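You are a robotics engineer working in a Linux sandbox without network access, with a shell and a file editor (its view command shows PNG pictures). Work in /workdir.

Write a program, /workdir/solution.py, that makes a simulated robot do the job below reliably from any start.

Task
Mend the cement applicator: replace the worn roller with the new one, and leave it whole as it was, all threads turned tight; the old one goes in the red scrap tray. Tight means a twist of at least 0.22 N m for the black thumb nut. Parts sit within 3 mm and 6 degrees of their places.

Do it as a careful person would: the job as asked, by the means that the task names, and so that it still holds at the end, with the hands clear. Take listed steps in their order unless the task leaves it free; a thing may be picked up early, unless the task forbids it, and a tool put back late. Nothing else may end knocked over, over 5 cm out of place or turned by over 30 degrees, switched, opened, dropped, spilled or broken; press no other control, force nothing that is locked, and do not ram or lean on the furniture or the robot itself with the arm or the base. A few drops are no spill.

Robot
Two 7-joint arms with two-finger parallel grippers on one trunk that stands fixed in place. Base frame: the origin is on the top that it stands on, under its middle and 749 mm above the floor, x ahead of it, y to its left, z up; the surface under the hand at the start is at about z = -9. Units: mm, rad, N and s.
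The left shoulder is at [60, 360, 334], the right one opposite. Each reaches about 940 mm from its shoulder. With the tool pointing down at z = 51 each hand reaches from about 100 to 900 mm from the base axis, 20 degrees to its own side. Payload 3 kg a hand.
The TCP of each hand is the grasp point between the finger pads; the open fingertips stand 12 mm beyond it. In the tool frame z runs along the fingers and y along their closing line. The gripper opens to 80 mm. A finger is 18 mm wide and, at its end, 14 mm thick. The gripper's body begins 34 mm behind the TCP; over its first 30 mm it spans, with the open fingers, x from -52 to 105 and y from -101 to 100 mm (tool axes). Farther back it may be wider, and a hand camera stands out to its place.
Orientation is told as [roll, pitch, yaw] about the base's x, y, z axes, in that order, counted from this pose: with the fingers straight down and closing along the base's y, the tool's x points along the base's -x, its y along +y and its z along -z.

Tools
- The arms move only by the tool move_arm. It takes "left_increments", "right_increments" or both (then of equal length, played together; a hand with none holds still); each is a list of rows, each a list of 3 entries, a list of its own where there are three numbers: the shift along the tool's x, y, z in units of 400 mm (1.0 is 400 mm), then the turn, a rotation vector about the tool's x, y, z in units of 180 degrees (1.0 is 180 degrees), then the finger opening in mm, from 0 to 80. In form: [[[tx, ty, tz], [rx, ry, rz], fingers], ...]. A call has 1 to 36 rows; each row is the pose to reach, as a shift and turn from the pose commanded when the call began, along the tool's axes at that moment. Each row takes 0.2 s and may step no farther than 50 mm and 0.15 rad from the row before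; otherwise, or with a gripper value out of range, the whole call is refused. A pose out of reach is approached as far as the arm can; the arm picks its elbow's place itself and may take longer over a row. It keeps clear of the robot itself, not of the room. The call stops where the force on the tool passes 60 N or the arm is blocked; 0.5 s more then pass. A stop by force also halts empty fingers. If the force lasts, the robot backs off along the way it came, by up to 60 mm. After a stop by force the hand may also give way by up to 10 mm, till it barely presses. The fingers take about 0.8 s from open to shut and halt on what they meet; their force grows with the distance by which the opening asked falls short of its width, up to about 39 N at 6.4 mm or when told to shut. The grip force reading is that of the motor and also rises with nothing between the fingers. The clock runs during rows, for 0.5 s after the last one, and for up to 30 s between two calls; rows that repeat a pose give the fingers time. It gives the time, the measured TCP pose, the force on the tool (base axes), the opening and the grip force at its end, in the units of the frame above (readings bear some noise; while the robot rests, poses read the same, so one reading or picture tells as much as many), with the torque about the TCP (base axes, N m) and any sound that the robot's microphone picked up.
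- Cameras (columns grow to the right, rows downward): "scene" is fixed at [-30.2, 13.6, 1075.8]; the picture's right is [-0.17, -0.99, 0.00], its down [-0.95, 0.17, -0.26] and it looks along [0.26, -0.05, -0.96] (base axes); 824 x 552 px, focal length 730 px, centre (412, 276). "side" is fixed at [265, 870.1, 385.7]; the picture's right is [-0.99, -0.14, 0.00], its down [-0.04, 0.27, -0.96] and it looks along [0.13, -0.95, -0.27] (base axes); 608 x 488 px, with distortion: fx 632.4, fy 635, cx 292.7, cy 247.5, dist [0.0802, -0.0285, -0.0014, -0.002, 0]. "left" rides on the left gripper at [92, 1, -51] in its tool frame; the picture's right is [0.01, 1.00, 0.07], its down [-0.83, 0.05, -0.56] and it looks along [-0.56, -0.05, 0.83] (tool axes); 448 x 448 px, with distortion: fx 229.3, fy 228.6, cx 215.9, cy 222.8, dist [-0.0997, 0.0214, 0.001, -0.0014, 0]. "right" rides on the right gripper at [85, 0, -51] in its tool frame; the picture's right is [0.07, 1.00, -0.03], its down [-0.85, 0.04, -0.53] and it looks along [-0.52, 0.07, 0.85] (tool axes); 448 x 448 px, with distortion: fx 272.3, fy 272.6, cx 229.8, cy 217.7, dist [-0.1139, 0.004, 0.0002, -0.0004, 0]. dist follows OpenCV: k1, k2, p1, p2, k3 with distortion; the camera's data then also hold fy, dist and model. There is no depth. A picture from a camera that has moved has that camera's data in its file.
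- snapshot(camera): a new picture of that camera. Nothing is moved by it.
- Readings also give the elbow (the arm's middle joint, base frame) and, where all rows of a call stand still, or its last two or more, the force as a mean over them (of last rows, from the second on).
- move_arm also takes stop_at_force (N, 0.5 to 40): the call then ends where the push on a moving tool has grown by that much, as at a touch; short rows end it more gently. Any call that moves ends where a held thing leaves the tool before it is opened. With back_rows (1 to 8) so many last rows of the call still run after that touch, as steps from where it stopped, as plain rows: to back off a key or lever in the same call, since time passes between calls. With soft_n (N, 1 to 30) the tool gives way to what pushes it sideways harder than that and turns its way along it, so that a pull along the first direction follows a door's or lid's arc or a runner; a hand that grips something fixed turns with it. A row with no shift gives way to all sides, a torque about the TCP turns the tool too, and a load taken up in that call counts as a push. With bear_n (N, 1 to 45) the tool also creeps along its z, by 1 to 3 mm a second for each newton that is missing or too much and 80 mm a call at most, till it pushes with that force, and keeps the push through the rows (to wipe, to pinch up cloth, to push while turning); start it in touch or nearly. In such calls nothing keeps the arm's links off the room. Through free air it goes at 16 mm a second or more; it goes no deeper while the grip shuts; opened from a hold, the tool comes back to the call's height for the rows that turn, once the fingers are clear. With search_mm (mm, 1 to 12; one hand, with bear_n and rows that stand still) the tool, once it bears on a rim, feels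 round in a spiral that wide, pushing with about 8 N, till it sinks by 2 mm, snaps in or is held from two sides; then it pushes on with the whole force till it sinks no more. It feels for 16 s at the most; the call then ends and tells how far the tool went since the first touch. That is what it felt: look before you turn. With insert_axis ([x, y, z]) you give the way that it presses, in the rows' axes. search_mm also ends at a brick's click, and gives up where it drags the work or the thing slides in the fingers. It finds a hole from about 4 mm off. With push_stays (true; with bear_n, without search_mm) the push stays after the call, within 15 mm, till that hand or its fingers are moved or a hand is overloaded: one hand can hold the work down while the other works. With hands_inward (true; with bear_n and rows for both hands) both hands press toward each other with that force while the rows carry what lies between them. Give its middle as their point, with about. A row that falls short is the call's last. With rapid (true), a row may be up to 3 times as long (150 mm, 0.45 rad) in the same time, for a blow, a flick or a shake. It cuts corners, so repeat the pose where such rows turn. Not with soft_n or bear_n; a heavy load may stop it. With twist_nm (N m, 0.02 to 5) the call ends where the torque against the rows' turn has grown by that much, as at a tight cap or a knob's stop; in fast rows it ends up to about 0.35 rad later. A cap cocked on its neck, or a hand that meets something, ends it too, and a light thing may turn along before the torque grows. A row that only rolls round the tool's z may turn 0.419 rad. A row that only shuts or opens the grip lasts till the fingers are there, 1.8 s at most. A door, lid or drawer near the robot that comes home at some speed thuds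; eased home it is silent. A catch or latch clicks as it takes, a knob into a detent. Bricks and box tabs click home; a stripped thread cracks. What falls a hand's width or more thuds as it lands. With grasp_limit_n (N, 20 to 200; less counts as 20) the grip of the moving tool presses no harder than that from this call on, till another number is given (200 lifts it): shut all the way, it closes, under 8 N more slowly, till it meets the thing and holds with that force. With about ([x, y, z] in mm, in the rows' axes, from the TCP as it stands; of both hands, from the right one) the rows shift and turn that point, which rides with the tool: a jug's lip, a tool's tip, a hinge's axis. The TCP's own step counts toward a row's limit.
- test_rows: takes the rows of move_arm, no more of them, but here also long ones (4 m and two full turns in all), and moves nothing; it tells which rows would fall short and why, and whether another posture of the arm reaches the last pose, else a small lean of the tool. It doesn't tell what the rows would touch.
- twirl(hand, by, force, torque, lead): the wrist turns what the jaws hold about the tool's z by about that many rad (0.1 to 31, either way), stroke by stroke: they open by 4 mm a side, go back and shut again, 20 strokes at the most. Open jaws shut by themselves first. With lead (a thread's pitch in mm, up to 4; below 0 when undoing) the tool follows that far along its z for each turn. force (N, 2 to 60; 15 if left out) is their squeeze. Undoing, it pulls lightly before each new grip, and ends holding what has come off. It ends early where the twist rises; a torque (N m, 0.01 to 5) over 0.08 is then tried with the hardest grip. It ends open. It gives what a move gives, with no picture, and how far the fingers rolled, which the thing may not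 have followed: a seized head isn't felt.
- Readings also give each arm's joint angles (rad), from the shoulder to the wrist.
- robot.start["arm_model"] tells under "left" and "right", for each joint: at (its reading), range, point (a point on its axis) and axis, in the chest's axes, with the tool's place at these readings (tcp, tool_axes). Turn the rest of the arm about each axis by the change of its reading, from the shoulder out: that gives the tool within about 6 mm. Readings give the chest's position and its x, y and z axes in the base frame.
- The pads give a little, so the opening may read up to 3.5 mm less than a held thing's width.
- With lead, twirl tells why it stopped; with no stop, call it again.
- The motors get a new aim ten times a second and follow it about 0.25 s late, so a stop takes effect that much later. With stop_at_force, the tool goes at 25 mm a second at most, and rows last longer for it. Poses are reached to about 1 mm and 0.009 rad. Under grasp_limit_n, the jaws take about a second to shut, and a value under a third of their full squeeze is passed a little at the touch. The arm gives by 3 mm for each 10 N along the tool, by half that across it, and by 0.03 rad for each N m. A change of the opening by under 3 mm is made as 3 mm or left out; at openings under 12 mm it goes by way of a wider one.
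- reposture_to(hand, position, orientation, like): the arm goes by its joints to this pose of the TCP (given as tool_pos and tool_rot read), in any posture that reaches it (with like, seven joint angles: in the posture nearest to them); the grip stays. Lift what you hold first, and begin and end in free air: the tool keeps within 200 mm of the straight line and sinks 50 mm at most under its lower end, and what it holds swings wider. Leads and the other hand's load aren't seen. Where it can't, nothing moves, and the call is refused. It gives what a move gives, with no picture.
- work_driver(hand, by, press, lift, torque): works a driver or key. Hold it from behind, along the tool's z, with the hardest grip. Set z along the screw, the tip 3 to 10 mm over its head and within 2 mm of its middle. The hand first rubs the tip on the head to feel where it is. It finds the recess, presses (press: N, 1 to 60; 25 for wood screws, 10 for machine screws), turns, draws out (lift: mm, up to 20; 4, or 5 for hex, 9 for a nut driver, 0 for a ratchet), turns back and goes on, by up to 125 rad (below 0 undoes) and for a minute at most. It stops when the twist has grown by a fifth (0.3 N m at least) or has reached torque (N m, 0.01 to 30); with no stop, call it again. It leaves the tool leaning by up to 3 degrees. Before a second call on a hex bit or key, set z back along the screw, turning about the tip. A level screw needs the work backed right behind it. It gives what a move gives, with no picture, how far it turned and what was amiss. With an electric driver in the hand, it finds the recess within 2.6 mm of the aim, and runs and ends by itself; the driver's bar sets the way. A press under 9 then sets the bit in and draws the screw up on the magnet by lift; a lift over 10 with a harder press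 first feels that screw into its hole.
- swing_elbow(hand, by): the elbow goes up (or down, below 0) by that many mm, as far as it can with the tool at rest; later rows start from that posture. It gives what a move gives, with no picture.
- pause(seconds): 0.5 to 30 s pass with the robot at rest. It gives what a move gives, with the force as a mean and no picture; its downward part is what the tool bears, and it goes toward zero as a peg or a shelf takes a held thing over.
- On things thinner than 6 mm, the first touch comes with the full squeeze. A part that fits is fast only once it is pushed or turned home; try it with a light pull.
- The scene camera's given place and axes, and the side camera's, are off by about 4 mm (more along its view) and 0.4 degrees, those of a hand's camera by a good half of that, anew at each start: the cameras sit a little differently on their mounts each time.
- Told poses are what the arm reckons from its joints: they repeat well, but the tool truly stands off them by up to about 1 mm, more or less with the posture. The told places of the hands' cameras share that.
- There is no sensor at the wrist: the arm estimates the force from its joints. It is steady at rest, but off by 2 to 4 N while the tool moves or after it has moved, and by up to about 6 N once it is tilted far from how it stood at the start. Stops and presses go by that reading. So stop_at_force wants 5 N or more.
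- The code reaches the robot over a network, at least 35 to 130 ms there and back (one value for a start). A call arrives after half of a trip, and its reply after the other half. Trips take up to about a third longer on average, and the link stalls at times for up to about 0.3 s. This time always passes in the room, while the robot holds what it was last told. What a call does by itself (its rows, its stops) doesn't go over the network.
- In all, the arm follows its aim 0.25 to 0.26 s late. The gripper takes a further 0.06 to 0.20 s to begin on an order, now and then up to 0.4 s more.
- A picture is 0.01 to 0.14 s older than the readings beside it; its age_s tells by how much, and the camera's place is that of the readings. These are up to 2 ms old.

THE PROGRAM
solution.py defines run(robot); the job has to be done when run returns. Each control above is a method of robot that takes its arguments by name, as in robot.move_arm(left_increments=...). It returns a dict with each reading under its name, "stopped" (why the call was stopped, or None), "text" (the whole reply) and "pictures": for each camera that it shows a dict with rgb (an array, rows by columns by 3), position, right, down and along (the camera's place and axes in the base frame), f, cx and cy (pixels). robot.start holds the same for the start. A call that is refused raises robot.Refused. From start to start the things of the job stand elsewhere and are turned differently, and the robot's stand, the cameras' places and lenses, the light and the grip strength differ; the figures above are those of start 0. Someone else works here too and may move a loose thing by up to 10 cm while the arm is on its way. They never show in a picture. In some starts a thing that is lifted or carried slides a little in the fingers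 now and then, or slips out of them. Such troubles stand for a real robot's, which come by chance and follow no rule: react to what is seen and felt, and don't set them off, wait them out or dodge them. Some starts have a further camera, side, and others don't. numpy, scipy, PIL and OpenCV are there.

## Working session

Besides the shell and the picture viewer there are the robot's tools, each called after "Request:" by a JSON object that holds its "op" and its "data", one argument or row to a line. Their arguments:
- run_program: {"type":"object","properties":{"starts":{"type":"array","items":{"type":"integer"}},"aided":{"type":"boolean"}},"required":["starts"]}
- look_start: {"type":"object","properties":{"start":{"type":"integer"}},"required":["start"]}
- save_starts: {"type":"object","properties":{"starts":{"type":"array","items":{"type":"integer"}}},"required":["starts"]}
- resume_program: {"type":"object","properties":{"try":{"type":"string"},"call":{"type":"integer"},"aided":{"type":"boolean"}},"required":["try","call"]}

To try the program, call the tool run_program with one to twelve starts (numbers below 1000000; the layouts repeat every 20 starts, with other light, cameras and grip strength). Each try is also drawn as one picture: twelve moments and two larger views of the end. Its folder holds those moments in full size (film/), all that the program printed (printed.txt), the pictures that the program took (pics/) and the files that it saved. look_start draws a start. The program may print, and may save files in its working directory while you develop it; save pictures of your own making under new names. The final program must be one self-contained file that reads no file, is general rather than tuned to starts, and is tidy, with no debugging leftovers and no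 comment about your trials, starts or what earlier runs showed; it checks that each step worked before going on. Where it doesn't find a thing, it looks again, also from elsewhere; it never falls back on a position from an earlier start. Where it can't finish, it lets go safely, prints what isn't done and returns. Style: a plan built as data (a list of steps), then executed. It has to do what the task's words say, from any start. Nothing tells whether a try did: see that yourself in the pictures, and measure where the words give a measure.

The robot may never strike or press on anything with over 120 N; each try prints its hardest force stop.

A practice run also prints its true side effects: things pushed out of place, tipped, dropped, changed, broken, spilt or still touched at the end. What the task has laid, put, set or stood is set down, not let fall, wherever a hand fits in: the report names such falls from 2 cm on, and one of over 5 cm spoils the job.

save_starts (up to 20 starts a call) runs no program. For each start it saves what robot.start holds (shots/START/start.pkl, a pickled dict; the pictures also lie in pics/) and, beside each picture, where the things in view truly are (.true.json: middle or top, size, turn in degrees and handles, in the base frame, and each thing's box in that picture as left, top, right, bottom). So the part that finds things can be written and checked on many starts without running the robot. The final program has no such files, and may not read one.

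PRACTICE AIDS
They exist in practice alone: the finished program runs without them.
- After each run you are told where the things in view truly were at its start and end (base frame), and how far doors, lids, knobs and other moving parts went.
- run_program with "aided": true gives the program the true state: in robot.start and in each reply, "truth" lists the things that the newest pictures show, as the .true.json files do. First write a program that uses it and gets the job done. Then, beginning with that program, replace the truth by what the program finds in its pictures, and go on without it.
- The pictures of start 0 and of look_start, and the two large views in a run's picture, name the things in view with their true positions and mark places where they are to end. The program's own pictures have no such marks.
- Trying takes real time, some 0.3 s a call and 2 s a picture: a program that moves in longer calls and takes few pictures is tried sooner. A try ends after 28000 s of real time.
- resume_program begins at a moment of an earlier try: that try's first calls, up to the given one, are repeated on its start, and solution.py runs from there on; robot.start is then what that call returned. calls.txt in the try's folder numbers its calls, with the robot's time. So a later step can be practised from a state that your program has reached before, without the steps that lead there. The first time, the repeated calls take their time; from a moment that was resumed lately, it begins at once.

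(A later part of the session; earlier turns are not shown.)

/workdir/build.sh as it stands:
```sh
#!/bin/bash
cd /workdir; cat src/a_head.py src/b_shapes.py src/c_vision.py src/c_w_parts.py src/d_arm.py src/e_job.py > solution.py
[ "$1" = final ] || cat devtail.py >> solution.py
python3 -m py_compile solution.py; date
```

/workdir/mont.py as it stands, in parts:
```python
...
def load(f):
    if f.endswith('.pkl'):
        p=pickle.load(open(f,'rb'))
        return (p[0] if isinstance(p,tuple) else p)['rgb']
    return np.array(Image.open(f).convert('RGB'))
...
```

```bash
cd /workdir && sed -n 331,640p src/e_job.py; cat devtail.py droptail.py lg.sh
```

```text
            raise Trouble(f"something lies where the {part.name} was to go")
        self.release(arm)
        if part.shape is ROLLER or tilt_of(part, goal) > 0.1:
            part.state = "lost"
        else:
            part.pose = part.resting(turn(z=heading_of(goal)) @ resize(self.scale), spot)
            self.confirm(arm, part, 6)

    # ------------------------------------------------------------ nuts

    def go_to_nut(self, arm, nut, way):
        """Shut the fingers on a nut on its stud, for a stroke; gives its height over its seat."""
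        seat = arm.frame @ nut.seat
        near = length(place_of(arm.pose) - place_of(seat)) < 30
        yaw = arm.stroke_yaw(place_of(seat), way)
        arm.set_jaws(nut.width(seat) + 14)
        if near:
            arm.roll_to(tool_pose((*seat[:2, 3], arm.aim[2, 3]), yaw))
        else:
            arm.travel(tool_pose(place_of(seat) + [0, 0, 55], yaw))
        view, others = arm.look(), self.screens_round(nut)
        pose, mark = max((fit_part([view], nut, shift(z=z) @ seat, ON_STUD, others)
                          for z in (0, 4, 8, 12)), key=lambda fit: fit[1])
        if mark < 0.4:
            nut.state = "lost"
            raise Trouble(f"the {nut.name} is not on its stud")
        height = pose[2, 3] - seat[2, 3]
        nut.pose = shift(z=height) @ seat
        tool = tool_pose(place_of(nut.pose) + [0, 0, NUT_GRIP], yaw)
        if not arm.feel(tool, 2.5):
            raise Trouble(f"the hand met something on its way to the {nut.name}")
        arm.set_jaws(0)
        return height

    def spin_off(self, arm, nut):
        """Undo the nut stroke by stroke until a light pull lifts it."""
        for _ in range(20):
            height = self.go_to_nut(arm, nut, OFF)
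            arm.screw(OFF * STROKE, 0.14, stop_at_force=30)
            before = arm.pose[2, 3]
            if height > 0.6 * NUT_TRAVEL:
                arm.feel(shift(z=8) @ arm.aim, 2, pace=1, force=11)
            if arm.pose[2, 3] - before > 2.5:
                nut.pose = arm.pose @ DOWN @ shift(z=-NUT_GRIP) @ resize(self.scale)
                return self.take_up(arm, nut)
        raise Trouble(f"the {nut.name} does not come off")

    def start_nut(self, nut):
        """Set the nut square on the tip of its stud and give it a first turn."""
        arm = self.fetch(nut)
        tip = apply(arm.frame @ nut.seat, [0, 0, NUT_TRAVEL])
        yaw = heading_of(tool_pose(tip, arm.stroke_yaw(tip, ON)) @ nut.in_hand)
        goal = self.bring_over(arm, [(0.0, shift(*tip) @ turn(z=yaw) @ resize(self.scale))], 10)
        if self.lower(arm, goal) > 2:
            arm.follow([arm.aim] * 3, bear_n=6, search_mm=3)
            if (arm.pose @ nut.in_hand)[2, 3] - goal[2, 3] > 2:
                arm.rise(15)
                raise Trouble(f"the {nut.name} did not find its stud")
        arm.rise(-1)
        arm.screw(ON * STROKE, 0.12, about=tip, twist_nm=0.2)
        arm.holding, nut.state = None, "threaded"
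        return arm

    def run_down(self, arm, nut):
        """Turn the nut until it stops; gives whether that was on its seat."""
        heights = [self.go_to_nut(arm, nut, ON)]
        while len(heights) < 5 or heights[-5] - heights[-1] > 1:
            stopped = arm.screw(ON * STROKE, 0.14, twist_nm=0.25)
            heights.append(self.go_to_nut(arm, nut, ON))
            if "torque" in stopped and heights[-1] < HOME:
                break
        return heights[-1] < HOME

    # ------------------------------------------------------------ the plan's steps

    def clear_away(self):
        for arm in self.arms.values():
            arm.park()

    def survey(self, hand):
        """Find the applicator and calibrate the hand's camera on it."""
        arm = self.use(hand)
        for x, y in OVERVIEWS[1:] + OVERVIEWS[:1]:
            found = applicator_sightings(self.overview(arm, x, y), self.parts)
            if found and found[0][0] > 0.5:
                break
        else:
            raise Trouble("the applicator is nowhere to be seen")
        frame, views = found[0][1], []
        for x, y, z, yaw, pitch in CLOSE_VIEWS:
            arm.travel(rigid(frame) @ tool_pose((x, y * arm.side, z), yaw * arm.side, pitch))
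            views.append(arm.look())
            if len(views) == 1:
                frame = max(found[:1] + applicator_sightings(views[0], self.parts)[:1],
                            key=lambda sighting: sighting[0])[1]
        far = [view for view, spot in zip(views, CLOSE_VIEWS) if spot[2] > 180]
        frame = fit_applicator(far, self.parts, frame, 3)[0]
        frame, eye, poses, support = fit_applicator(views, self.parts, frame, 3)
        if support < 0.7:
            raise Trouble("the applicator does not match its model")
        arm.frame, arm.eye, self.frame = frame, eye, frame
        for name, pose in poses.items():
            part = self.parts[name]
            part.pose, part.state = pose, "threaded" if part.shape is NUT else "seated"

    def map_the_bench(self):
        """Find the tray, and the leaflet's stand, which the hands have to keep clear of."""
        arm = self.use("right")
        for x in (450, 540):
            foot, support = leaflet_in([self.overview(arm, x, y) for y in (-200, 0, 230)], self.frame)
            if support > 0.4:
                self.furniture["leaflet"] = LEAFLET, foot
                break
        else:
            foot = self.frame @ shift(110) @ resize(1.3)
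        for each in self.arms.values():
            each.obstacles = [(HULL, self.frame), (LEAFLET, foot)]
        self.find_tray(arm)

    def find(self, name):
        self.locate(self.parts[name])

    def take_off(self, name):
        """Take a nut or a cap off the applicator and set it on the bench."""
        part = self.parts[name]
        if part.state == "threaded":
            arm = self.use(part.hand)
            self.choose_spots(arm, part)
            self.spin_off(arm, part)
        elif part.state == "seated" or self.is_in_the_way(part):
            arm = self.pick(part, part.hand)
        else:
            return
        self.set_down(arm)
        if part.state == "lost":
            self.locate(part)

    def is_in_the_way(self, part):
        """Whether a loose part lies on the applicator or in the tray."""
        self.locate(part)
        frame, halves = self.tray
        return (part.corners(part.pose)[:, 2].min() > self.floor + 4
                or np.all(np.abs(place_of(inverse(frame) @ part.pose)[:2]) < halves))

    def scrap(self, name):
        """Lay the part in the tray."""
        part, right = self.parts[name], self.use("right")
        self.find_tray(right)
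        if part.state != "seated" and self.is_in_tray(part):
            return
        arm = self.pick(part, "right" if right.polar(self.tray[0])[0] > 290 else "left")
        stays_put = False
        for _ in range(4):
            bed = part.resting(self.tray[0] @ resize(self.scale),
                               apply(self.tray[0], [0, 0, TRAY_FLOOR - TRAY_RIM]))
            goals = [(3 * abs(roll), bed @ alike @ turn(x=roll))
                     for alike in turns_alike(part) for roll in (0, 0.1, -0.1, 0.2, -0.2)]
            goal = self.bring_over(self.use(arm.name), goals, 55)
            if (stays_put or self.tray_is_below(arm)) and self.lower(arm, goal) < 6:
                break
            arm.rise(50)
            self.find_tray(self.use(self.other(arm).name))
            stays_put = length((self.tray[0] - bed)[:2, 3]) < 5
        else:
            raise Trouble(f"the {name} does not go down into the tray")
        self.release(arm)
        if not self.is_in_tray(part):
            raise Trouble(f"the {name} is not in the tray")

    def is_in_tray(self, part):
        self.locate(part)
        frame, halves = self.tray
        ends = apply(inverse(frame) @ part.pose, [[-90, 0, 0], [90, 0, 0]])
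        return bool(np.all(np.abs(ends[:, :2]) < halves) and np.all(ends[:, 2] < -4))

    def seat(self, name):
        """Let the roller down into its notches, or a cap over its stud and pin."""
        part = self.parts[name]
        arm = self.fetch(part)
        seat = arm.frame @ part.seat
        clearance = (STUD_TOP - BEARING_TOP) * self.scale + (6 if part.shape is CAP else 18)
        for _ in range(3):
            goal = self.bring_over(arm, [(0.0, seat @ alike) for alike in turns_alike(part)], clearance)
            proud = self.lower(arm, goal)
            if proud > HOME:
                arm.follow([arm.aim] * 3, bear_n=8, search_mm=3)
                proud = (arm.pose @ part.in_hand)[2, 3] - goal[2, 3]
            if proud < HOME:
                break
            arm.feel(shift(z=clearance - proud + 5) @ arm.aim, 5, force=35)
        else:
            raise Trouble(f"the {name} does not go down on its seat")
        self.release(arm)
        self.check_seat(arm, part, [arm.look()])
        part.state = "seated"

    def check_seat(self, arm, part, views):
        seat = arm.frame @ part.seat
        pose, mark = fit_part(views, part, seat, (3, 3, 3, 0.05, 0.05, 0.05),
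                              self.screens_round(part))
        distance, angle = apart(part, pose, seat)
        if mark < SEEN or distance > 2.8 or angle > 0.08:
            raise Trouble(f"the {part.name} does not sit in its place")
        part.pose = seat

    def screw_on(self, name):
        """Run a nut down its stud and turn it until it has withstood the twist twice running."""
        nut = self.parts[name]
        arm = self.use(nut.hand) if nut.state == "threaded" else self.start_nut(nut)
        if not self.run_down(arm, nut):
            self.spin_off(arm, nut)
            raise Trouble(f"the {name} did not run down its thread")
        stops = 0
        for twist in TWISTS:
            stops = stops + 1 if "torque" in arm.screw(ON * 1.2, 0.034, twist_nm=twist) else 0
            if stops == 2:
                arm.let_go(15)
                arm.rise(60)
                return
            self.go_to_nut(arm, nut, ON)
        raise Trouble(f"the {name} does not come tight")

    def inspect(self):
        """Look the mended applicator over."""
        arm = self.use("left")
        views = self.views_over(arm, place_of(arm.frame))
        for part in self.parts.values():
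            if part.state == "seated":
                self.check_seat(arm, part, views)

    def recover(self):
        """Get back to empty hands in free air."""
        for arm in self.arms.values():
            if arm.opening == 0 and not arm.holding:
                arm.let_go(15)
            if arm.pose[2, 3] < CROSSING:
                arm.feel(arm.aim @ shift(z=-45), 5, pace=5, force=25)
            if arm.holding:
                self.set_down(self.use(arm.name))

    def give_up(self):
        """Put down whatever is held, if need be right where the hand is, and stand clear."""
        for last_resort in (False, True):
            try:
                for arm in self.arms.values():
                    if last_resort and arm.holding:
                        arm.feel(shift(z=self.floor - arm.aim[2, 3]) @ arm.aim, 15)
                        self.release(arm)
                self.recover()
                return self.clear_away()
            except (Trouble, self.robot.Refused) as error:
                print(f"letting go: {error}")


PLAN = [
    (Repair.clear_away,),
    (Repair.survey, "right"),
    (Repair.map_the_bench,),
    (Repair.survey, "left"),
    (Repair.find, "new roller"),
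    (Repair.take_off, "left nut"),
    (Repair.take_off, "right nut"),
    (Repair.take_off, "right cap"),
    (Repair.take_off, "left cap"),
    (Repair.scrap, "worn roller"),
    (Repair.seat, "new roller"),
    (Repair.seat, "left cap"),
    (Repair.seat, "right cap"),
    (Repair.screw_on, "right nut"),
    (Repair.screw_on, "left nut"),
    (Repair.inspect,),
    (Repair.clear_away,),
]
ATTEMPTS = 8


def describe(step):
    return " ".join([step[0].__name__.replace("_", " "), *step[1:]])


def carry_out(repair, step):
    """Try a step until it has worked; gives whether it has."""
    for attempt in range(ATTEMPTS):
        try:
            if attempt:
                repair.recover()
            step[0](repair, *step[1:])
            return True
        except (Trouble, repair.robot.Refused) as error:
            print(f"{describe(step)}: {error}")
    return False


def run(robot):
    repair = Repair(robot)
    for number, step in enumerate(PLAN):
        if not carry_out(repair, step):
            repair.give_up()
            print("Not done:", "; ".join(describe(step) for step in PLAN[number:]))
            return
    print("The applicator is mended, and the worn roller is in the scrap tray.")


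# ======== development logging (not part of the final program)
import pickle, time, functools, traceback, sys
np.set_printoptions(suppress=True, precision=2, linewidth=200)
_LOG = open('log.txt', 'w', buffering=1); _S = dict(clock=0, n=0, truth=None, depth=0, calls=0, tests=0)
def _log(*a): print(f"{_S['clock']:7.1f} c{_S['calls']} v{_S['n']}" + '  ' * _S['depth'], *a, file=_LOG)
def _p(T):
    if T is None: return 'None'
    R = rigid(T); return f"{place_of(T)} y{heading_of(R)*57.3:.1f} zx{math.degrees(math.asin(np.clip(R[2,0],-1,1))):.1f} zy{math.degrees(math.asin(np.clip(R[2,1],-1,1))):.1f}"
def _f(x):
    if isinstance(x, (Part, Arm)): return x.name
    if isinstance(x, np.ndarray): return _p(x) if x.shape == (4, 4) else str(x)
    if isinstance(x, float): return f'{x:.2f}'
    if isinstance(x, (str, int, bool, np.bool_)): return str(x)
    if isinstance(x, tuple) and len(x) < 4: return '(' + ','.join(_f(y) for y in x) + ')'
    return '.'
def _true(part, pose):
    key = part.name if 'roller' in part.name else part.name.split()[1]
    c = [t for t in _S['truth'] or [] if key in t['name'] and 'centre' in t]
    if not c or pose is None: return ''
    t = min(c, key=lambda t: length(place_of(pose) - t['centre']))
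    return f"TRUE {t['centre']} y{t['yaw']} t{t['tilt']} err {place_of(pose)-t['centre']}"
def _wrap(cls, name, post=None):
    fn = getattr(cls, name)
    @functools.wraps(fn)
    def w(self, *a, **k):
        _log('>', name, *[_f(x) for x in a], k or ''); _S['depth'] += 1
        try: r = fn(self, *a, **k)
        except Exception as e:
            _S['depth'] -= 1; _log('!', name, repr(e)); raise
        _S['depth'] -= 1
        x = post(self, *a) if post else ''
        if x or r is not None: _log('<', name, _f(r), x)
        return r
    setattr(cls, name, w)
_fit = fit_part
def fit_part(views, part, *a, **k):
    r = _fit(views, part, *a, **k); _S.setdefault('marks', []).append(round(float(r[1]), 2)); return r
def _marks():
    m = _S.pop('marks', [0]); return f'marks n{len(m)} max{max(m)} last{m[-1]}'
for _n in ('search', 'pick', 'fetch', 'run_down', 'give_up', 'bring_over', 'release', 'set_down', 'spin_off', 'start_nut', 'tray_is_below', 'is_in_tray', 'recover'): _wrap(Repair, _n)
for _n in ('examine', 'confirm', 'go_to_nut'): _wrap(Repair, _n, lambda s, arm, part, *a: f'{_p(part.pose)} t{57.3*tilt_of(part, part.pose if part.pose is not None else np.eye(4)):.0f} {_marks()} {_true(part, part.pose)}')
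_wrap(Repair, 'check_seat', lambda s, arm, part, *a: f'{_f(apart(part, part.pose, arm.frame @ part.seat))} {_marks()} {_true(part, part.pose)}')
_wrap(Repair, 'best_pose', lambda s, *a: f"tests {_S['tests']}")
_wrap(Repair, 'choose_spots', lambda s, arm, *a: str(np.array(arm.spots)[:,:2].tolist()))
_wrap(Repair, 'map_the_bench', lambda s: _f(s.furniture['leaflet'][1]) + f" {420*length(s.furniture['leaflet'][1][:3,0]):.0f}")
PLAN[2] = (Repair.map_the_bench,)
_lp = likely_places
def likely_places(*a):
    r = _lp(*a); _log('places', np.array(r[:4]).round().tolist()); return r
_wrap(Repair, 'find_tray', lambda s, *a: _f(s.tray))
_wrap(Repair, 'lower', lambda s, arm, *a: f"F{arm.read('wrist_force')} {_p(arm.pose)}")
_wrap(Repair, 'measure_in_hand', lambda s, arm: f"{_p(DOWN @ arm.holding.in_hand)} w{arm.width} {_marks()} {_true(arm.holding, arm.pose @ arm.holding.in_hand)}")
_look = Arm.look
def _look2(self):
    v = _look(self); _S['n'] += 1; pic = dict(_S['pic']); pic['rgb'] = cv2.imencode('.png', pic['rgb'])[1]
    R = _S['repair']
    pickle.dump(dict(pic=pic, eye=self.eye, tool=self.pose, width=self.width, tint=self.tint, hand=self.name, truth=_S['truth'], frame=self.frame, holding=self.holding and self.holding.name,
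                     parts={n: (p.state, p.pose, p.in_hand) for n, p in R.parts.items()}), _VIEWS); _VIEWS.flush()
    return v
Arm.look = _look2; _VIEWS = open('views.pkl', 'wb')
class _Robot:
    def __init__(s, r): s.r = r; s.start = r.start; s.Refused = r.Refused
    def __getattr__(s, name):
        def call(**k):
            r = getattr(s.r, name)(**k); _S['clock'] = r.get('clock', _S['clock']); _S['calls'] += 1
            if name == 'snapshot': _S['truth'] = r.get('truth'); _S['pic'] = r['pictures'][k['camera']]
            elif name == 'test_rows':
                _S['tests'] += 1
                if 'short' in r['text']: print(_S['calls'], r['text'], file=open('reach.txt', 'a'))
            else:
                x = ' | '.join(l for l in r['text'].split('\n') if not l.startswith(('left_', 'right_', 'chest', 'clock', 'stops so far')) and 'joints allow' not in l)
                x = x.replace("the force on the tool changed by as much as was asked; the commanded pose now lies on the row's line, as far along as the tool got", 'touch')
                h = k.get('hand') or ('left' if 'left_increments' in k else 'right')
                if x or name != 'move_arm' or max(map(abs, r[h+'_wrist_force'])) > 12: _log('#', name, {a: b for a, b in k.items() if 'incr' not in a and a not in ('position', 'orientation', 'like')}, x, r[h+'_tool_pos'], r[h+'_wrist_force'], r[h+'_gripper_width'], 'j', np.array(r[h+'_joint angles'])[[0,2,6]])
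            return r
        return call
_co = carry_out
def carry_out(repair, step):
    _S['repair'] = repair; _log('STEP', describe(step), f'cpu {time.process_time():.0f}')
    print(_S['calls'], describe(step), pickle.dumps(dict(frame=repair.frame, tray=repair.tray, foot=repair.furniture.get('leaflet', (0, None))[1], parts={n: (p.state, p.pose, p.in_hand) for n, p in repair.parts.items()},
          arms={n: {k: getattr(a, k) for k in ('opening', 'parked', 'eye', 'tint', 'frame')} for n, a in repair.arms.items()})).hex(), file=open('states.txt', 'a'))
    return _co(repair, step)
_run = run
_RESUME = None
def run(robot):
    robot = _Robot(robot)
    if _RESUME:
        robot.start = robot.pause(seconds=0.5); del PLAN[:_RESUME[0]]; st = pickle.loads(bytes.fromhex(_RESUME[1])); _S['calls'] += _RESUME[2]; init = Repair.__init__
        def init2(s, r):
            init(s, r); s.frame, s.tray = st['frame'], st['tray']
            for n, v in st['parts'].items(): s.parts[n].state, s.parts[n].pose, s.parts[n].in_hand = v
            s.furniture = dict(leaflet=(LEAFLET, st['foot']), tray=(tray_walls(s.tray[1]), s.tray[0]))
            for n, v in st['arms'].items(): s.arms[n].__dict__.update(v); s.arms[n].obstacles = [(HULL, s.frame), (LEAFLET, st['foot'])]
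        Repair.__init__ = init2
    _run(robot); _log('END')


_RNG = None
def _drop(self, name):
    part = self.parts[name]
    if getattr(part, 'dead', 0) >= 4: return
    part.dead = getattr(part, 'dead', 0) + 1
    arm = self.fetch(part) if name != 'worn roller' else self.pick(part, 'right')
    _log('RECOVERED', name, 'attempts', part.dead); part.dead = 0; part.bad_grasps = []
    seat = arm.frame @ part.seat
    while True:
        w = _RNG.uniform(0.05, 0.9); p = w * arm.spots[0] + (1 - w) * place_of(seat) + np.r_[_RNG.normal(0, 25, 2), 0]; p[2] = _RNG.uniform(110, 140) + 15 * (part.shape is ROLLER)
        tilt = _RNG.random() < 0.8
        lean = [_RNG.uniform(-0.3, 0.3) * tilt, _RNG.uniform(-0.3, 0.9 if part.shape is not ROLLER else 0.3) * tilt, 0]
        v = arm.polar(tool_pose(p, 0)); goal = arm.from_polar([*v[:3], _RNG.uniform(-1.5, 0.5), *lean])
        if arm.is_clear([goal]): break
    arm.travel(goal); arm.holding = None; arm.opening = arm.width + 10
    arm.follow([arm.aim @ turn(x=0.03 * k) for k in (1, 2, 3)]); part.state = 'lost'
    _log('DROPPED', name, _p(goal)); arm.rise(30)
def _finish(self, name):
    part = self.parts[name]
    if getattr(part, 'dead', 0) >= 4: _log('DEAD', name); return
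    part.dead = getattr(part, 'dead', 0) + 1
    arm = self.fetch(part); _log('RECOVERED', name, 'attempts', part.dead); self.set_down(arm)
_run2 = run
def run(robot):
    global _RNG, ATTEMPTS
    seed = int(abs(sum(robot.start['pictures']['scene']['position'])) * 1000); _RNG = np.random.default_rng(seed)
    mode = MODES[seed % len(MODES)]; print('mode', mode)
    if mode == 'roller':
        PLAN[9:] = [(_drop, 'worn roller')] * 3 + [(Repair.scrap, 'worn roller')] + [(_drop, 'new roller')] * 3 + [(_finish, 'new roller')]
    else:
        n, c = mode + ' nut', mode + ' cap'
        PLAN[5:] = [(Repair.take_off, n), (Repair.take_off, c)] + [(_drop, c)] * 3 + [(_finish, c)] + [(_drop, n)] * 3 + [(_finish, n)]
    _run2(robot)
MODES = ['left', 'right', 'left', 'right', 'roller', 'left', 'right']
#!/bin/bash
# lg.sh RUN [from-regex] [lines]
grep -v ' > ' /workdir/runs/$1/log.txt | sed -n "/${2:-STEP}/,\$p" | sed 's/  */ /g; s/the commanded pose is now the measured one//; s/ (left hand)//; s/ (right hand)//; s/stop_at_force/saf/' | cut -c1-${W:-200} | head -${3:-40}
```

```bash
cd /workdir && ./build.sh && for s in 16 12 7; do echo == $s; cat runs/017_start$s/printed.txt | cut -c1-220 | head -30; done; W=260 ./lg.sh 017_start16 STEP 2000 | grep -n -B12 -A3 "passed" | head -70
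```

```text
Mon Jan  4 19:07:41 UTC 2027
== 16
mode right
 finish right cap: the right cap is not where it was
 drop right nut: the right arm was stopped: stopped in row 25 (right hand): the force on the tool passed its limit at 76 N (the readings are from after the stop); the commanded pose is now the measured one
 drop right nut: the right arm was stopped: stopped in row 25 (right hand): the force on the tool passed its limit at 101 N (the readings are from after the stop); the commanded pose is now the measured one
 drop right nut: the right arm was stopped: stopped in row 24 (right hand): the force on the tool passed its limit at 60 N (the readings are from after the stop); the commanded pose is now the measured one
 drop right nut: the right arm was stopped: stopped in row 25 (right hand): the force on the tool passed its limit at 71 N (the readings are from after the stop); the commanded pose is now the measured one
The applicator is mended, and the worn roller is in the scrap tray.
== 12
mode right
 drop right cap: no pose of the hand for the right cap is clear and in reach
 drop right cap: no pose of the hand for the right cap is clear and in reach
 drop right cap: no pose of the hand for the right cap is clear and in reach
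 drop right cap: no pose of the hand for the right cap is clear and in reach
 drop right nut: no pose of the hand for the right nut is clear and in reach
 drop right nut: the right nut cannot be made out in the fingers
 drop right nut: the right nut cannot be made out in the fingers
 drop right nut: the right nut cannot be made out in the fingers
 drop right nut: the right arm was stopped: stopped in row 15 (right hand): the force on the tool passed its limit at 88 N (the readings are from after the stop); the commanded pose is now the measured one
 drop right nut: the right nut cannot be made out in the fingers
 drop right nut: the right nut is not where it was
The applicator is mended, and the worn roller is in the scrap tray.
== 7
mode roller
take off right nut: something lies where the right nut was to go
 drop worn roller: the hand met something on its way to the worn roller
scrap worn roller: the hand met something on its way to the worn roller
scrap worn roller: the hand met something on its way to the worn roller
scrap worn roller: the worn roller does not go down into the tray
scrap worn roller: the worn roller does not go down into the tray
scrap worn roller: the worn roller does not go down into the tray
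scrap worn roller: the worn roller does not go down into the tray
scrap worn roller: the worn roller does not go down into the tray
scrap worn roller: the worn roller does not go down into the tray
Not done: scrap worn roller;  drop new roller;  drop new roller;  drop new roller;  finish new roller
147- 1026.6 c473 v153 < measure_in_hand . [ 0.73 0.17 -6.06] y23.7 zx0.0 zy-0.0 w28.6 marks n1 max0.82 last0.82 TRUE [160.0, -18.0, 44.0] y-36.0 t0 err [-0.03 0.76 -0.07]
148- 1026.6 c473 v153 < pick right 
149- 1026.6 c473 v153 < fetch right 
150- 1026.6 c473 v153 RECOVERED right nut attempts 1
151- 1035.8 c475 v153 # move_arm {} heard: thud [464.2, -175.1, 133.6] [-0.6, -1.5, -0.9] 38.8 j [-0.04 0.46 0.46]
152- 1035.8 c475 v153 DROPPED right nut [ 464.26 -176. 134.45] y175.1 zx-7.4 zy11.2
153- 1037.2 c476 v153 STEP drop right nut cpu 99
154- 1047.5 c482 v156 places [[562.0, -246.0, 15.0]]
155- 1073.1 c494 v162 < examine . [ 564.18 -245.06 13.85] y-47.9 zx-90.0 zy0.0 t90 marks n70 max0.89 last0.89 TRUE [564.0, -245.0, 14.0] y3.0 t90 err [ 0.18 -0.06 -0.15]
156- 1073.1 c494 v162 < search . 
157- 1073.1 c495 v162 < best_pose (right,[ 564.35 -248.7 17.6 ] y92.6 zx51.6 zy0.0) tests 13
158- 1098.6 c502 v165 < choose_spots . [[162.5, -15.0], [505.0, -337.5], [280.0, -80.0], [487.5, -392.5]]
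159: 1105.0 c503 v165 # move_arm {} stopped in row 25: the force on the tool passed its limit at 76 N (the readings are from after the stop);  [570.5, -303.3, 112.4] [-1.2, -0.5, 3.9] 42.8 j [-0.88 0.78 0.74]
160: 1106.4 c504 v165 ! pick Trouble('the right arm was stopped: stopped in row 25: the force on the tool passed its limit at 76 N (the readings are from after the stop); ')
161: 1106.4 c504 v165 ! fetch Trouble('the right arm was stopped: stopped in row 25: the force on the tool passed its limit at 76 N (the readings are from after the stop); ')
162- 1119.5 c512 v168 < best_pose (right,[ 564.1 -249.06 17.6 ] y92.6 zx51.6 zy0.0) tests 14
163- 1131.2 c518 v171 < choose_spots . [[160.0, -15.0], [505.0, -337.5], [280.0, -80.0], [492.5, -390.0]]
164: 1137.6 c519 v171 # move_arm {} stopped in row 25: the force on the tool passed its limit at 101 N (the readings are from after the stop);  [569.5, -301.2, 108.2] [-0.1, -2.6, 1.6] 42.8 j [-0.92 0.82 0.76]
165: 1139.0 c520 v171 ! pick Trouble('the right arm was stopped: stopped in row 25: the force on the tool passed its limit at 101 N (the readings are from after the stop); ')
166: 1139.0 c520 v171 ! fetch Trouble('the right arm was stopped: stopped in row 25: the force on the tool passed its limit at 101 N (the readings are from after the stop); ')
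167- 1152.2 c528 v174 < best_pose (right,[ 564.31 -249.04 17.6 ] y92.5 zx51.6 zy0.0) tests 15
168- 1163.9 c534 v177 < choose_spots . [[162.5, -17.5], [505.0, -335.0], [492.5, -387.5], [280.0, -85.0]]
169: 1170.2 c535 v177 # move_arm {} stopped in row 24: the force on the tool passed its limit at 60 N (the readings are from after the stop);  [566.9, -303.5, 111.2] [-0.7, -1.6, 0.7] 42.8 j [-0.96 0.85 0.84]
170: 1171.6 c536 v177 ! pick Trouble('the right arm was stopped: stopped in row 24: the force on the tool passed its limit at 60 N (the readings are from after the stop); ')
171: 1171.6 c536 v177 ! fetch Trouble('the right arm was stopped: stopped in row 24: the force on the tool passed its limit at 60 N (the readings are from after the stop); ')
172- 1185.1 c544 v180 < best_pose (right,[ 564.07 -249.1 17.6 ] y91.7 zx51.6 zy0.0) tests 16
173- 1196.9 c550 v183 < choose_spots . [[162.5, -15.0], [505.0, -337.5], [495.0, -312.5], [280.0, -80.0]]
174: 1203.3 c551 v183 # move_arm {} stopped in row 25: the force on the tool passed its limit at 71 N (the readings are from after the stop);  [570.1, -305.7, 109.7] [0.9, -1.4, 0.2] 42.8 j [-0.98 0.88 0.8 ]
175: 1204.7 c552 v183 ! pick Trouble('the right arm was stopped: stopped in row 25: the force on the tool passed its limit at 71 N (the readings are from after the stop); ')
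176: 1204.7 c552 v183 ! fetch Trouble('the right arm was stopped: stopped in row 25: the force on the tool passed its limit at 71 N (the readings are from after the stop); ')
177- 1207.1 c553 v183 STEP drop right nut cpu 117
178- 1207.1 c553 v183 STEP finish right nut cpu 117
179- 1207.1 c553 v183 DEAD right nut
```

```bash
cd /workdir && ls runs/017_start16 runs/017_start16/film; cat sv.py; python3 sv.py 3 017_start16:154,155,156,157,158,160; cat shots/16/pics/*scene.true.json | head -80
```

```text
runs/017_start16:
calls.txt
film
film.png
log.txt
pics
printed.txt
solution.py
states.txt
views.pkl

runs/017_start16/film:
00_0s.png
01_44s.png
02_88s.png
03_134s.png
04_208s.png
05_300s.png
06_371s.png
07_519s.png
08_726s.png
09_915s.png
10_1073s.png
11_1207s.png
import sys; from dev import *
ims=[]
for a in sys.argv[2:]:
    run,ns=a.split(':'); ns=list(map(int,ns.split(','))); V=load_views(run,ns)
    for n in ns:
        im=np.clip(V[n].rgb,0,255).astype(np.uint8); cv2.putText(im,str(n),(5,20),0,0.6,(255,0,255),2); ims.append(im)
c=int(sys.argv[1]); ims+=[ims[0]*0]*(-len(ims)%c)
cv2.imwrite('v/m.png',np.vstack([np.hstack(ims[k:k+c]) for k in range(0,len(ims),c)])[...,::-1])
{"time_s": 0.0, "things": [{"name": "new roller", "centre": [125.0, 162.0, 22.0], "size": [196.0, 45.0, 45.0], "yaw": -79.0, "tilt": 149, "foot_top_z": [-9.0, 53.0], "box": [341, 376, 422, 464]}, {"name": "bearing cap", "centre": [298.0, 165.0, 73.0], "size": [25.0, 78.0, 14.0], "yaw": -86.0, "tilt": 0, "foot_top_z": [66.0, 81.0], "box": [305, 321, 338, 356]}, {"name": "bearing cap", "centre": [310.0, 11.0, 73.0], "size": [25.0, 78.0, 14.0], "yaw": -86.0, "tilt": 0, "foot_top_z": [66.0, 81.0], "box": [369, 265, 407, 299]}, {"name": "black thumb nut", "centre": [323.0, 167.0, 92.0], "size": [31.0, 31.0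, 20.0], "yaw": 57.0, "tilt": 0, "foot_top_z": [82.0, 102.0], "box": [297, 310, 317, 330]}, {"name": "black thumb nut", "centre": [334.0, 13.0, 90.0], "size": [31.0, 31.0, 20.0], "yaw": -86.0, "tilt": 0, "foot_top_z": [81.0, 100.0], "box": [370, 255, 388, 274]}, {"name": "worn roller", "centre": [304.0, 88.0, 59.0], "size": [196.0, 45.0, 45.0], "yaw": -86.0, "tilt": 0, "foot_top_z": [36.0, 82.0], "box": [308, 272, 399, 346]}, {"name": "applicator scrap", "top": [368.0, -182.0, 3.0], "size": [241.0, 116.0], "yaw": -99.0}, {"name": "applicator leaflet", "centre": [669.0, -2.0, 129.0], "size": [412.0, 189.0, 260.0], "yaw": -84.0, "tilt": 0, "foot_top_z": [-1.0, 260.0], "box": [138, 39, 398, 249]}, {"name": "roller rest", "centre": [355.0, 332.0, 22.0], "size": [173.0, 45.0, 35.0], "yaw": -79.0, "tilt": 90, "foot_top_z": [-1.0, 45.0], "box": [207, 327, 271, 397]}, {"name": "sealed thinner tin", "centre": [645.0, -367.0, 60.0], "size": [112.0, 112.0, 121.0], "yaw": 77.0, "tilt": 0, "foot_top_z": [-1.0, 121.0], "box": [415, 16, 472, 100]}, {"name": "red scrap tray", "centre": [368.0, -182.0, 18.0], "size": [247.0, 121.0, 38.0], "yaw": -99.0, "tilt": 0, "foot_top_z": [-1.0, 37.0], "box": [383, 158, 523, 265]}]}
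```

View /workdir/v/m.png

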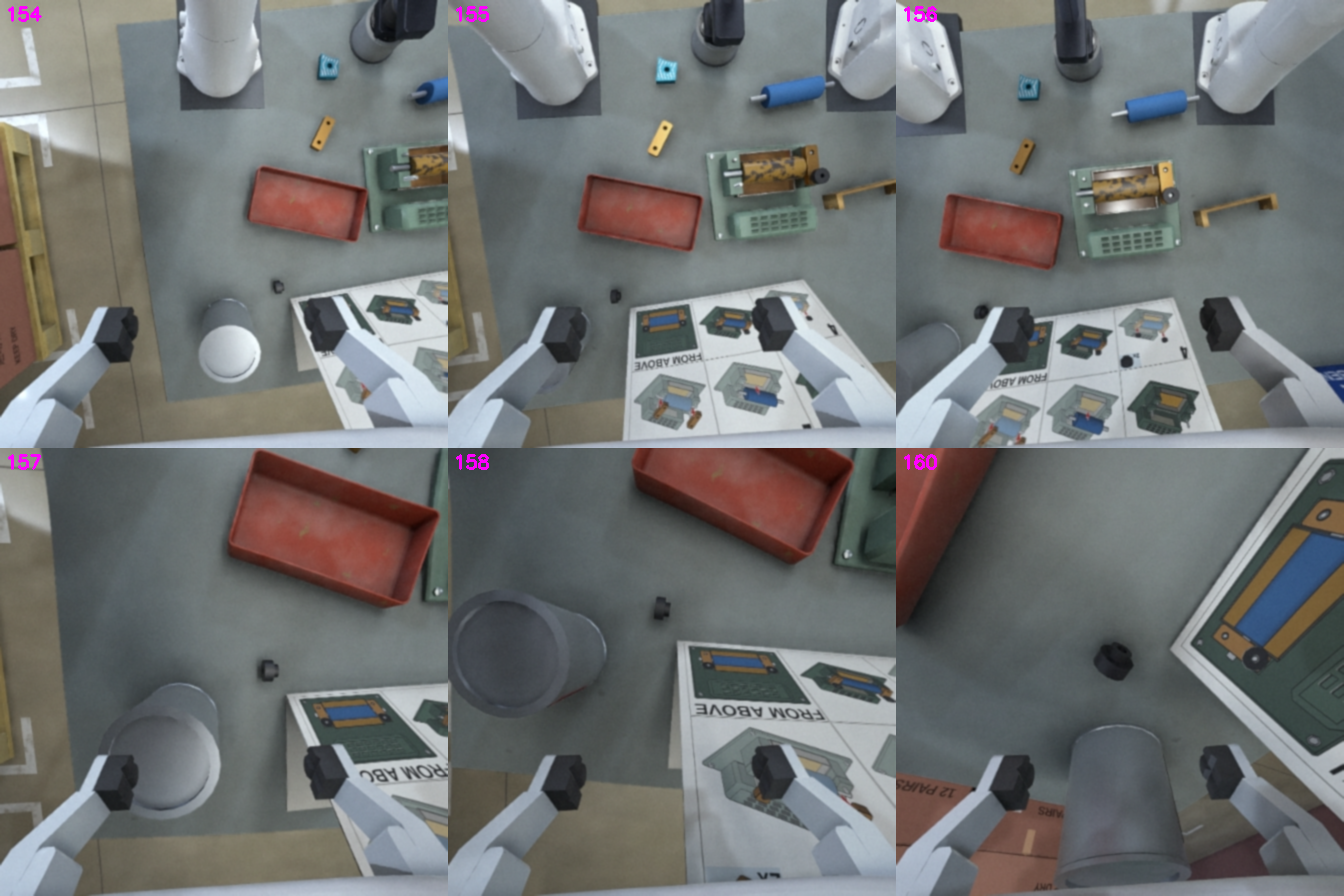

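```bash
cd /workdir && python3 - <<'E'
import json,glob
for s in range(20):
    T={}
    for f in glob.glob(f'shots/{s}/pics/*.true.json'):
        for t in json.load(open(f))['things']: T[t['name']]=t
    print(s, [(n[:14],T[n].get('centre',[0,0])[:2],T[n].get('size') if n not in('roller rest','applicator leaflet','red scrap tray') else '') for n in sorted(T) if n not in ('new roller','worn roller','bearing cap','black thumb nut','applicator scrap')])
E
W=230 ./lg.sh 017_start12 "STEP drop right cap" 2000 | grep -v "choose_spots\|< search\|< pick\|< fetch" | sed -n 1,110p
```

```text
0 [('applicator lea', [606.0, 49.0], ''), ('red scrap tray', [329.0, -276.0], ''), ('roller rest', [389.0, 248.0], ''), ('sealed thinner', [661.0, -460.0], [117.0, 117.0, 133.0])]
1 [('applicator lea', [615.0, 121.0], ''), ('red scrap tray', [305.0, -232.0], ''), ('roller rest', [386.0, 342.0], '')]
2 [('applicator lea', [644.0, -113.0], ''), ('red scrap tray', [308.0, -281.0], ''), ('roller rest', [322.0, 277.0], ''), ('sealed thinner', [643.0, -523.0], [104.0, 104.0, 122.0])]
3 [('applicator lea', [586.0, -88.0], ''), ('red scrap tray', [333.0, -238.0], ''), ('roller rest', [371.0, 305.0], ''), ('sealed thinner', [685.0, -498.0], [114.0, 114.0, 127.0])]
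4 [('applicator lea', [567.0, 0.0], ''), ('roller rest', [442.0, 335.0], ''), ('sealed thinner', [617.0, -413.0], [109.0, 109.0, 130.0])]
5 [('applicator lea', [648.0, 94.0], ''), ('red scrap tray', [371.0, -259.0], ''), ('roller rest', [352.0, 275.0], ''), ('sealed thinner', [763.0, -380.0], [113.0, 113.0, 127.0])]
6 [('applicator lea', [677.0, -92.0], ''), ('red scrap tray', [396.0, -347.0], ''), ('roller rest', [334.0, 246.0], ''), ('sealed thinner', [760.0, -471.0], [106.0, 106.0, 132.0])]
7 [('applicator lea', [684.0, 84.0], ''), ('red scrap tray', [336.0, -213.0], ''), ('roller rest', [408.0, 357.0], ''), ('sealed thinner', [622.0, -506.0], [117.0, 117.0, 123.0])]
8 [('applicator lea', [577.0, -126.0], ''), ('red scrap tray', [320.0, -330.0], ''), ('sealed thinner', [607.0, -583.0], [118.0, 118.0, 125.0])]
9 [('applicator lea', [613.0, 109.0], ''), ('roller rest', [408.0, 306.0], ''), ('sealed thinner', [543.0, -525.0], [116.0, 116.0, 137.0])]
10 [('applicator lea', [545.0, -6.0], ''), ('roller rest', [272.0, 297.0], ''), ('sealed thinner', [644.0, -520.0], [106.0, 106.0, 129.0])]
11 [('applicator lea', [629.0, -28.0], ''), ('red scrap tray', [309.0, -214.0], ''), ('roller rest', [327.0, 319.0], ''), ('sealed thinner', [660.0, -462.0], [114.0, 114.0, 122.0])]
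12 [('applicator lea', [550.0, -49.0], ''), ('red scrap tray', [341.0, -252.0], ''), ('roller rest', [369.0, 259.0], ''), ('sealed thinner', [604.0, -471.0], [106.0, 106.0, 130.0])]
13 [('applicator lea', [690.0, -86.0], ''), ('red scrap tray', [342.0, -246.0], ''), ('roller rest', [377.0, 277.0], '')]
14 [('applicator lea', [628.0, 48.0], ''), ('red scrap tray', [313.0, -299.0], ''), ('roller rest', [379.0, 200.0], ''), ('sealed thinner', [639.0, -507.0], [105.0, 105.0, 121.0])]
15 [('applicator lea', [672.0, -93.0], ''), ('red scrap tray', [327.0, -242.0], ''), ('roller rest', [371.0, 289.0], ''), ('sealed thinner', [691.0, -470.0], [107.0, 107.0, 136.0])]
16 [('applicator lea', [669.0, -2.0], ''), ('red scrap tray', [368.0, -182.0], ''), ('roller rest', [355.0, 332.0], ''), ('sealed thinner', [645.0, -367.0], [112.0, 112.0, 121.0])]
17 [('applicator lea', [600.0, -97.0], ''), ('roller rest', [354.0, 207.0], ''), ('sealed thinner', [587.0, -471.0], [107.0, 107.0, 127.0])]
18 [('applicator lea', [593.0, 138.0], ''), ('red scrap tray', [340.0, -243.0], ''), ('roller rest', [283.0, 251.0], ''), ('sealed thinner', [702.0, -428.0], [120.0, 120.0, 134.0])]
19 [('applicator lea', [628.0, 6.0], ''), ('red scrap tray', [340.0, -330.0], ''), ('roller rest', [392.0, 174.0], ''), ('sealed thinner', [684.0, -625.0], [113.0, 113.0, 133.0]), ('waist insert', [141.0, -270.0], [42.0, 54.0, 14.0])]
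```

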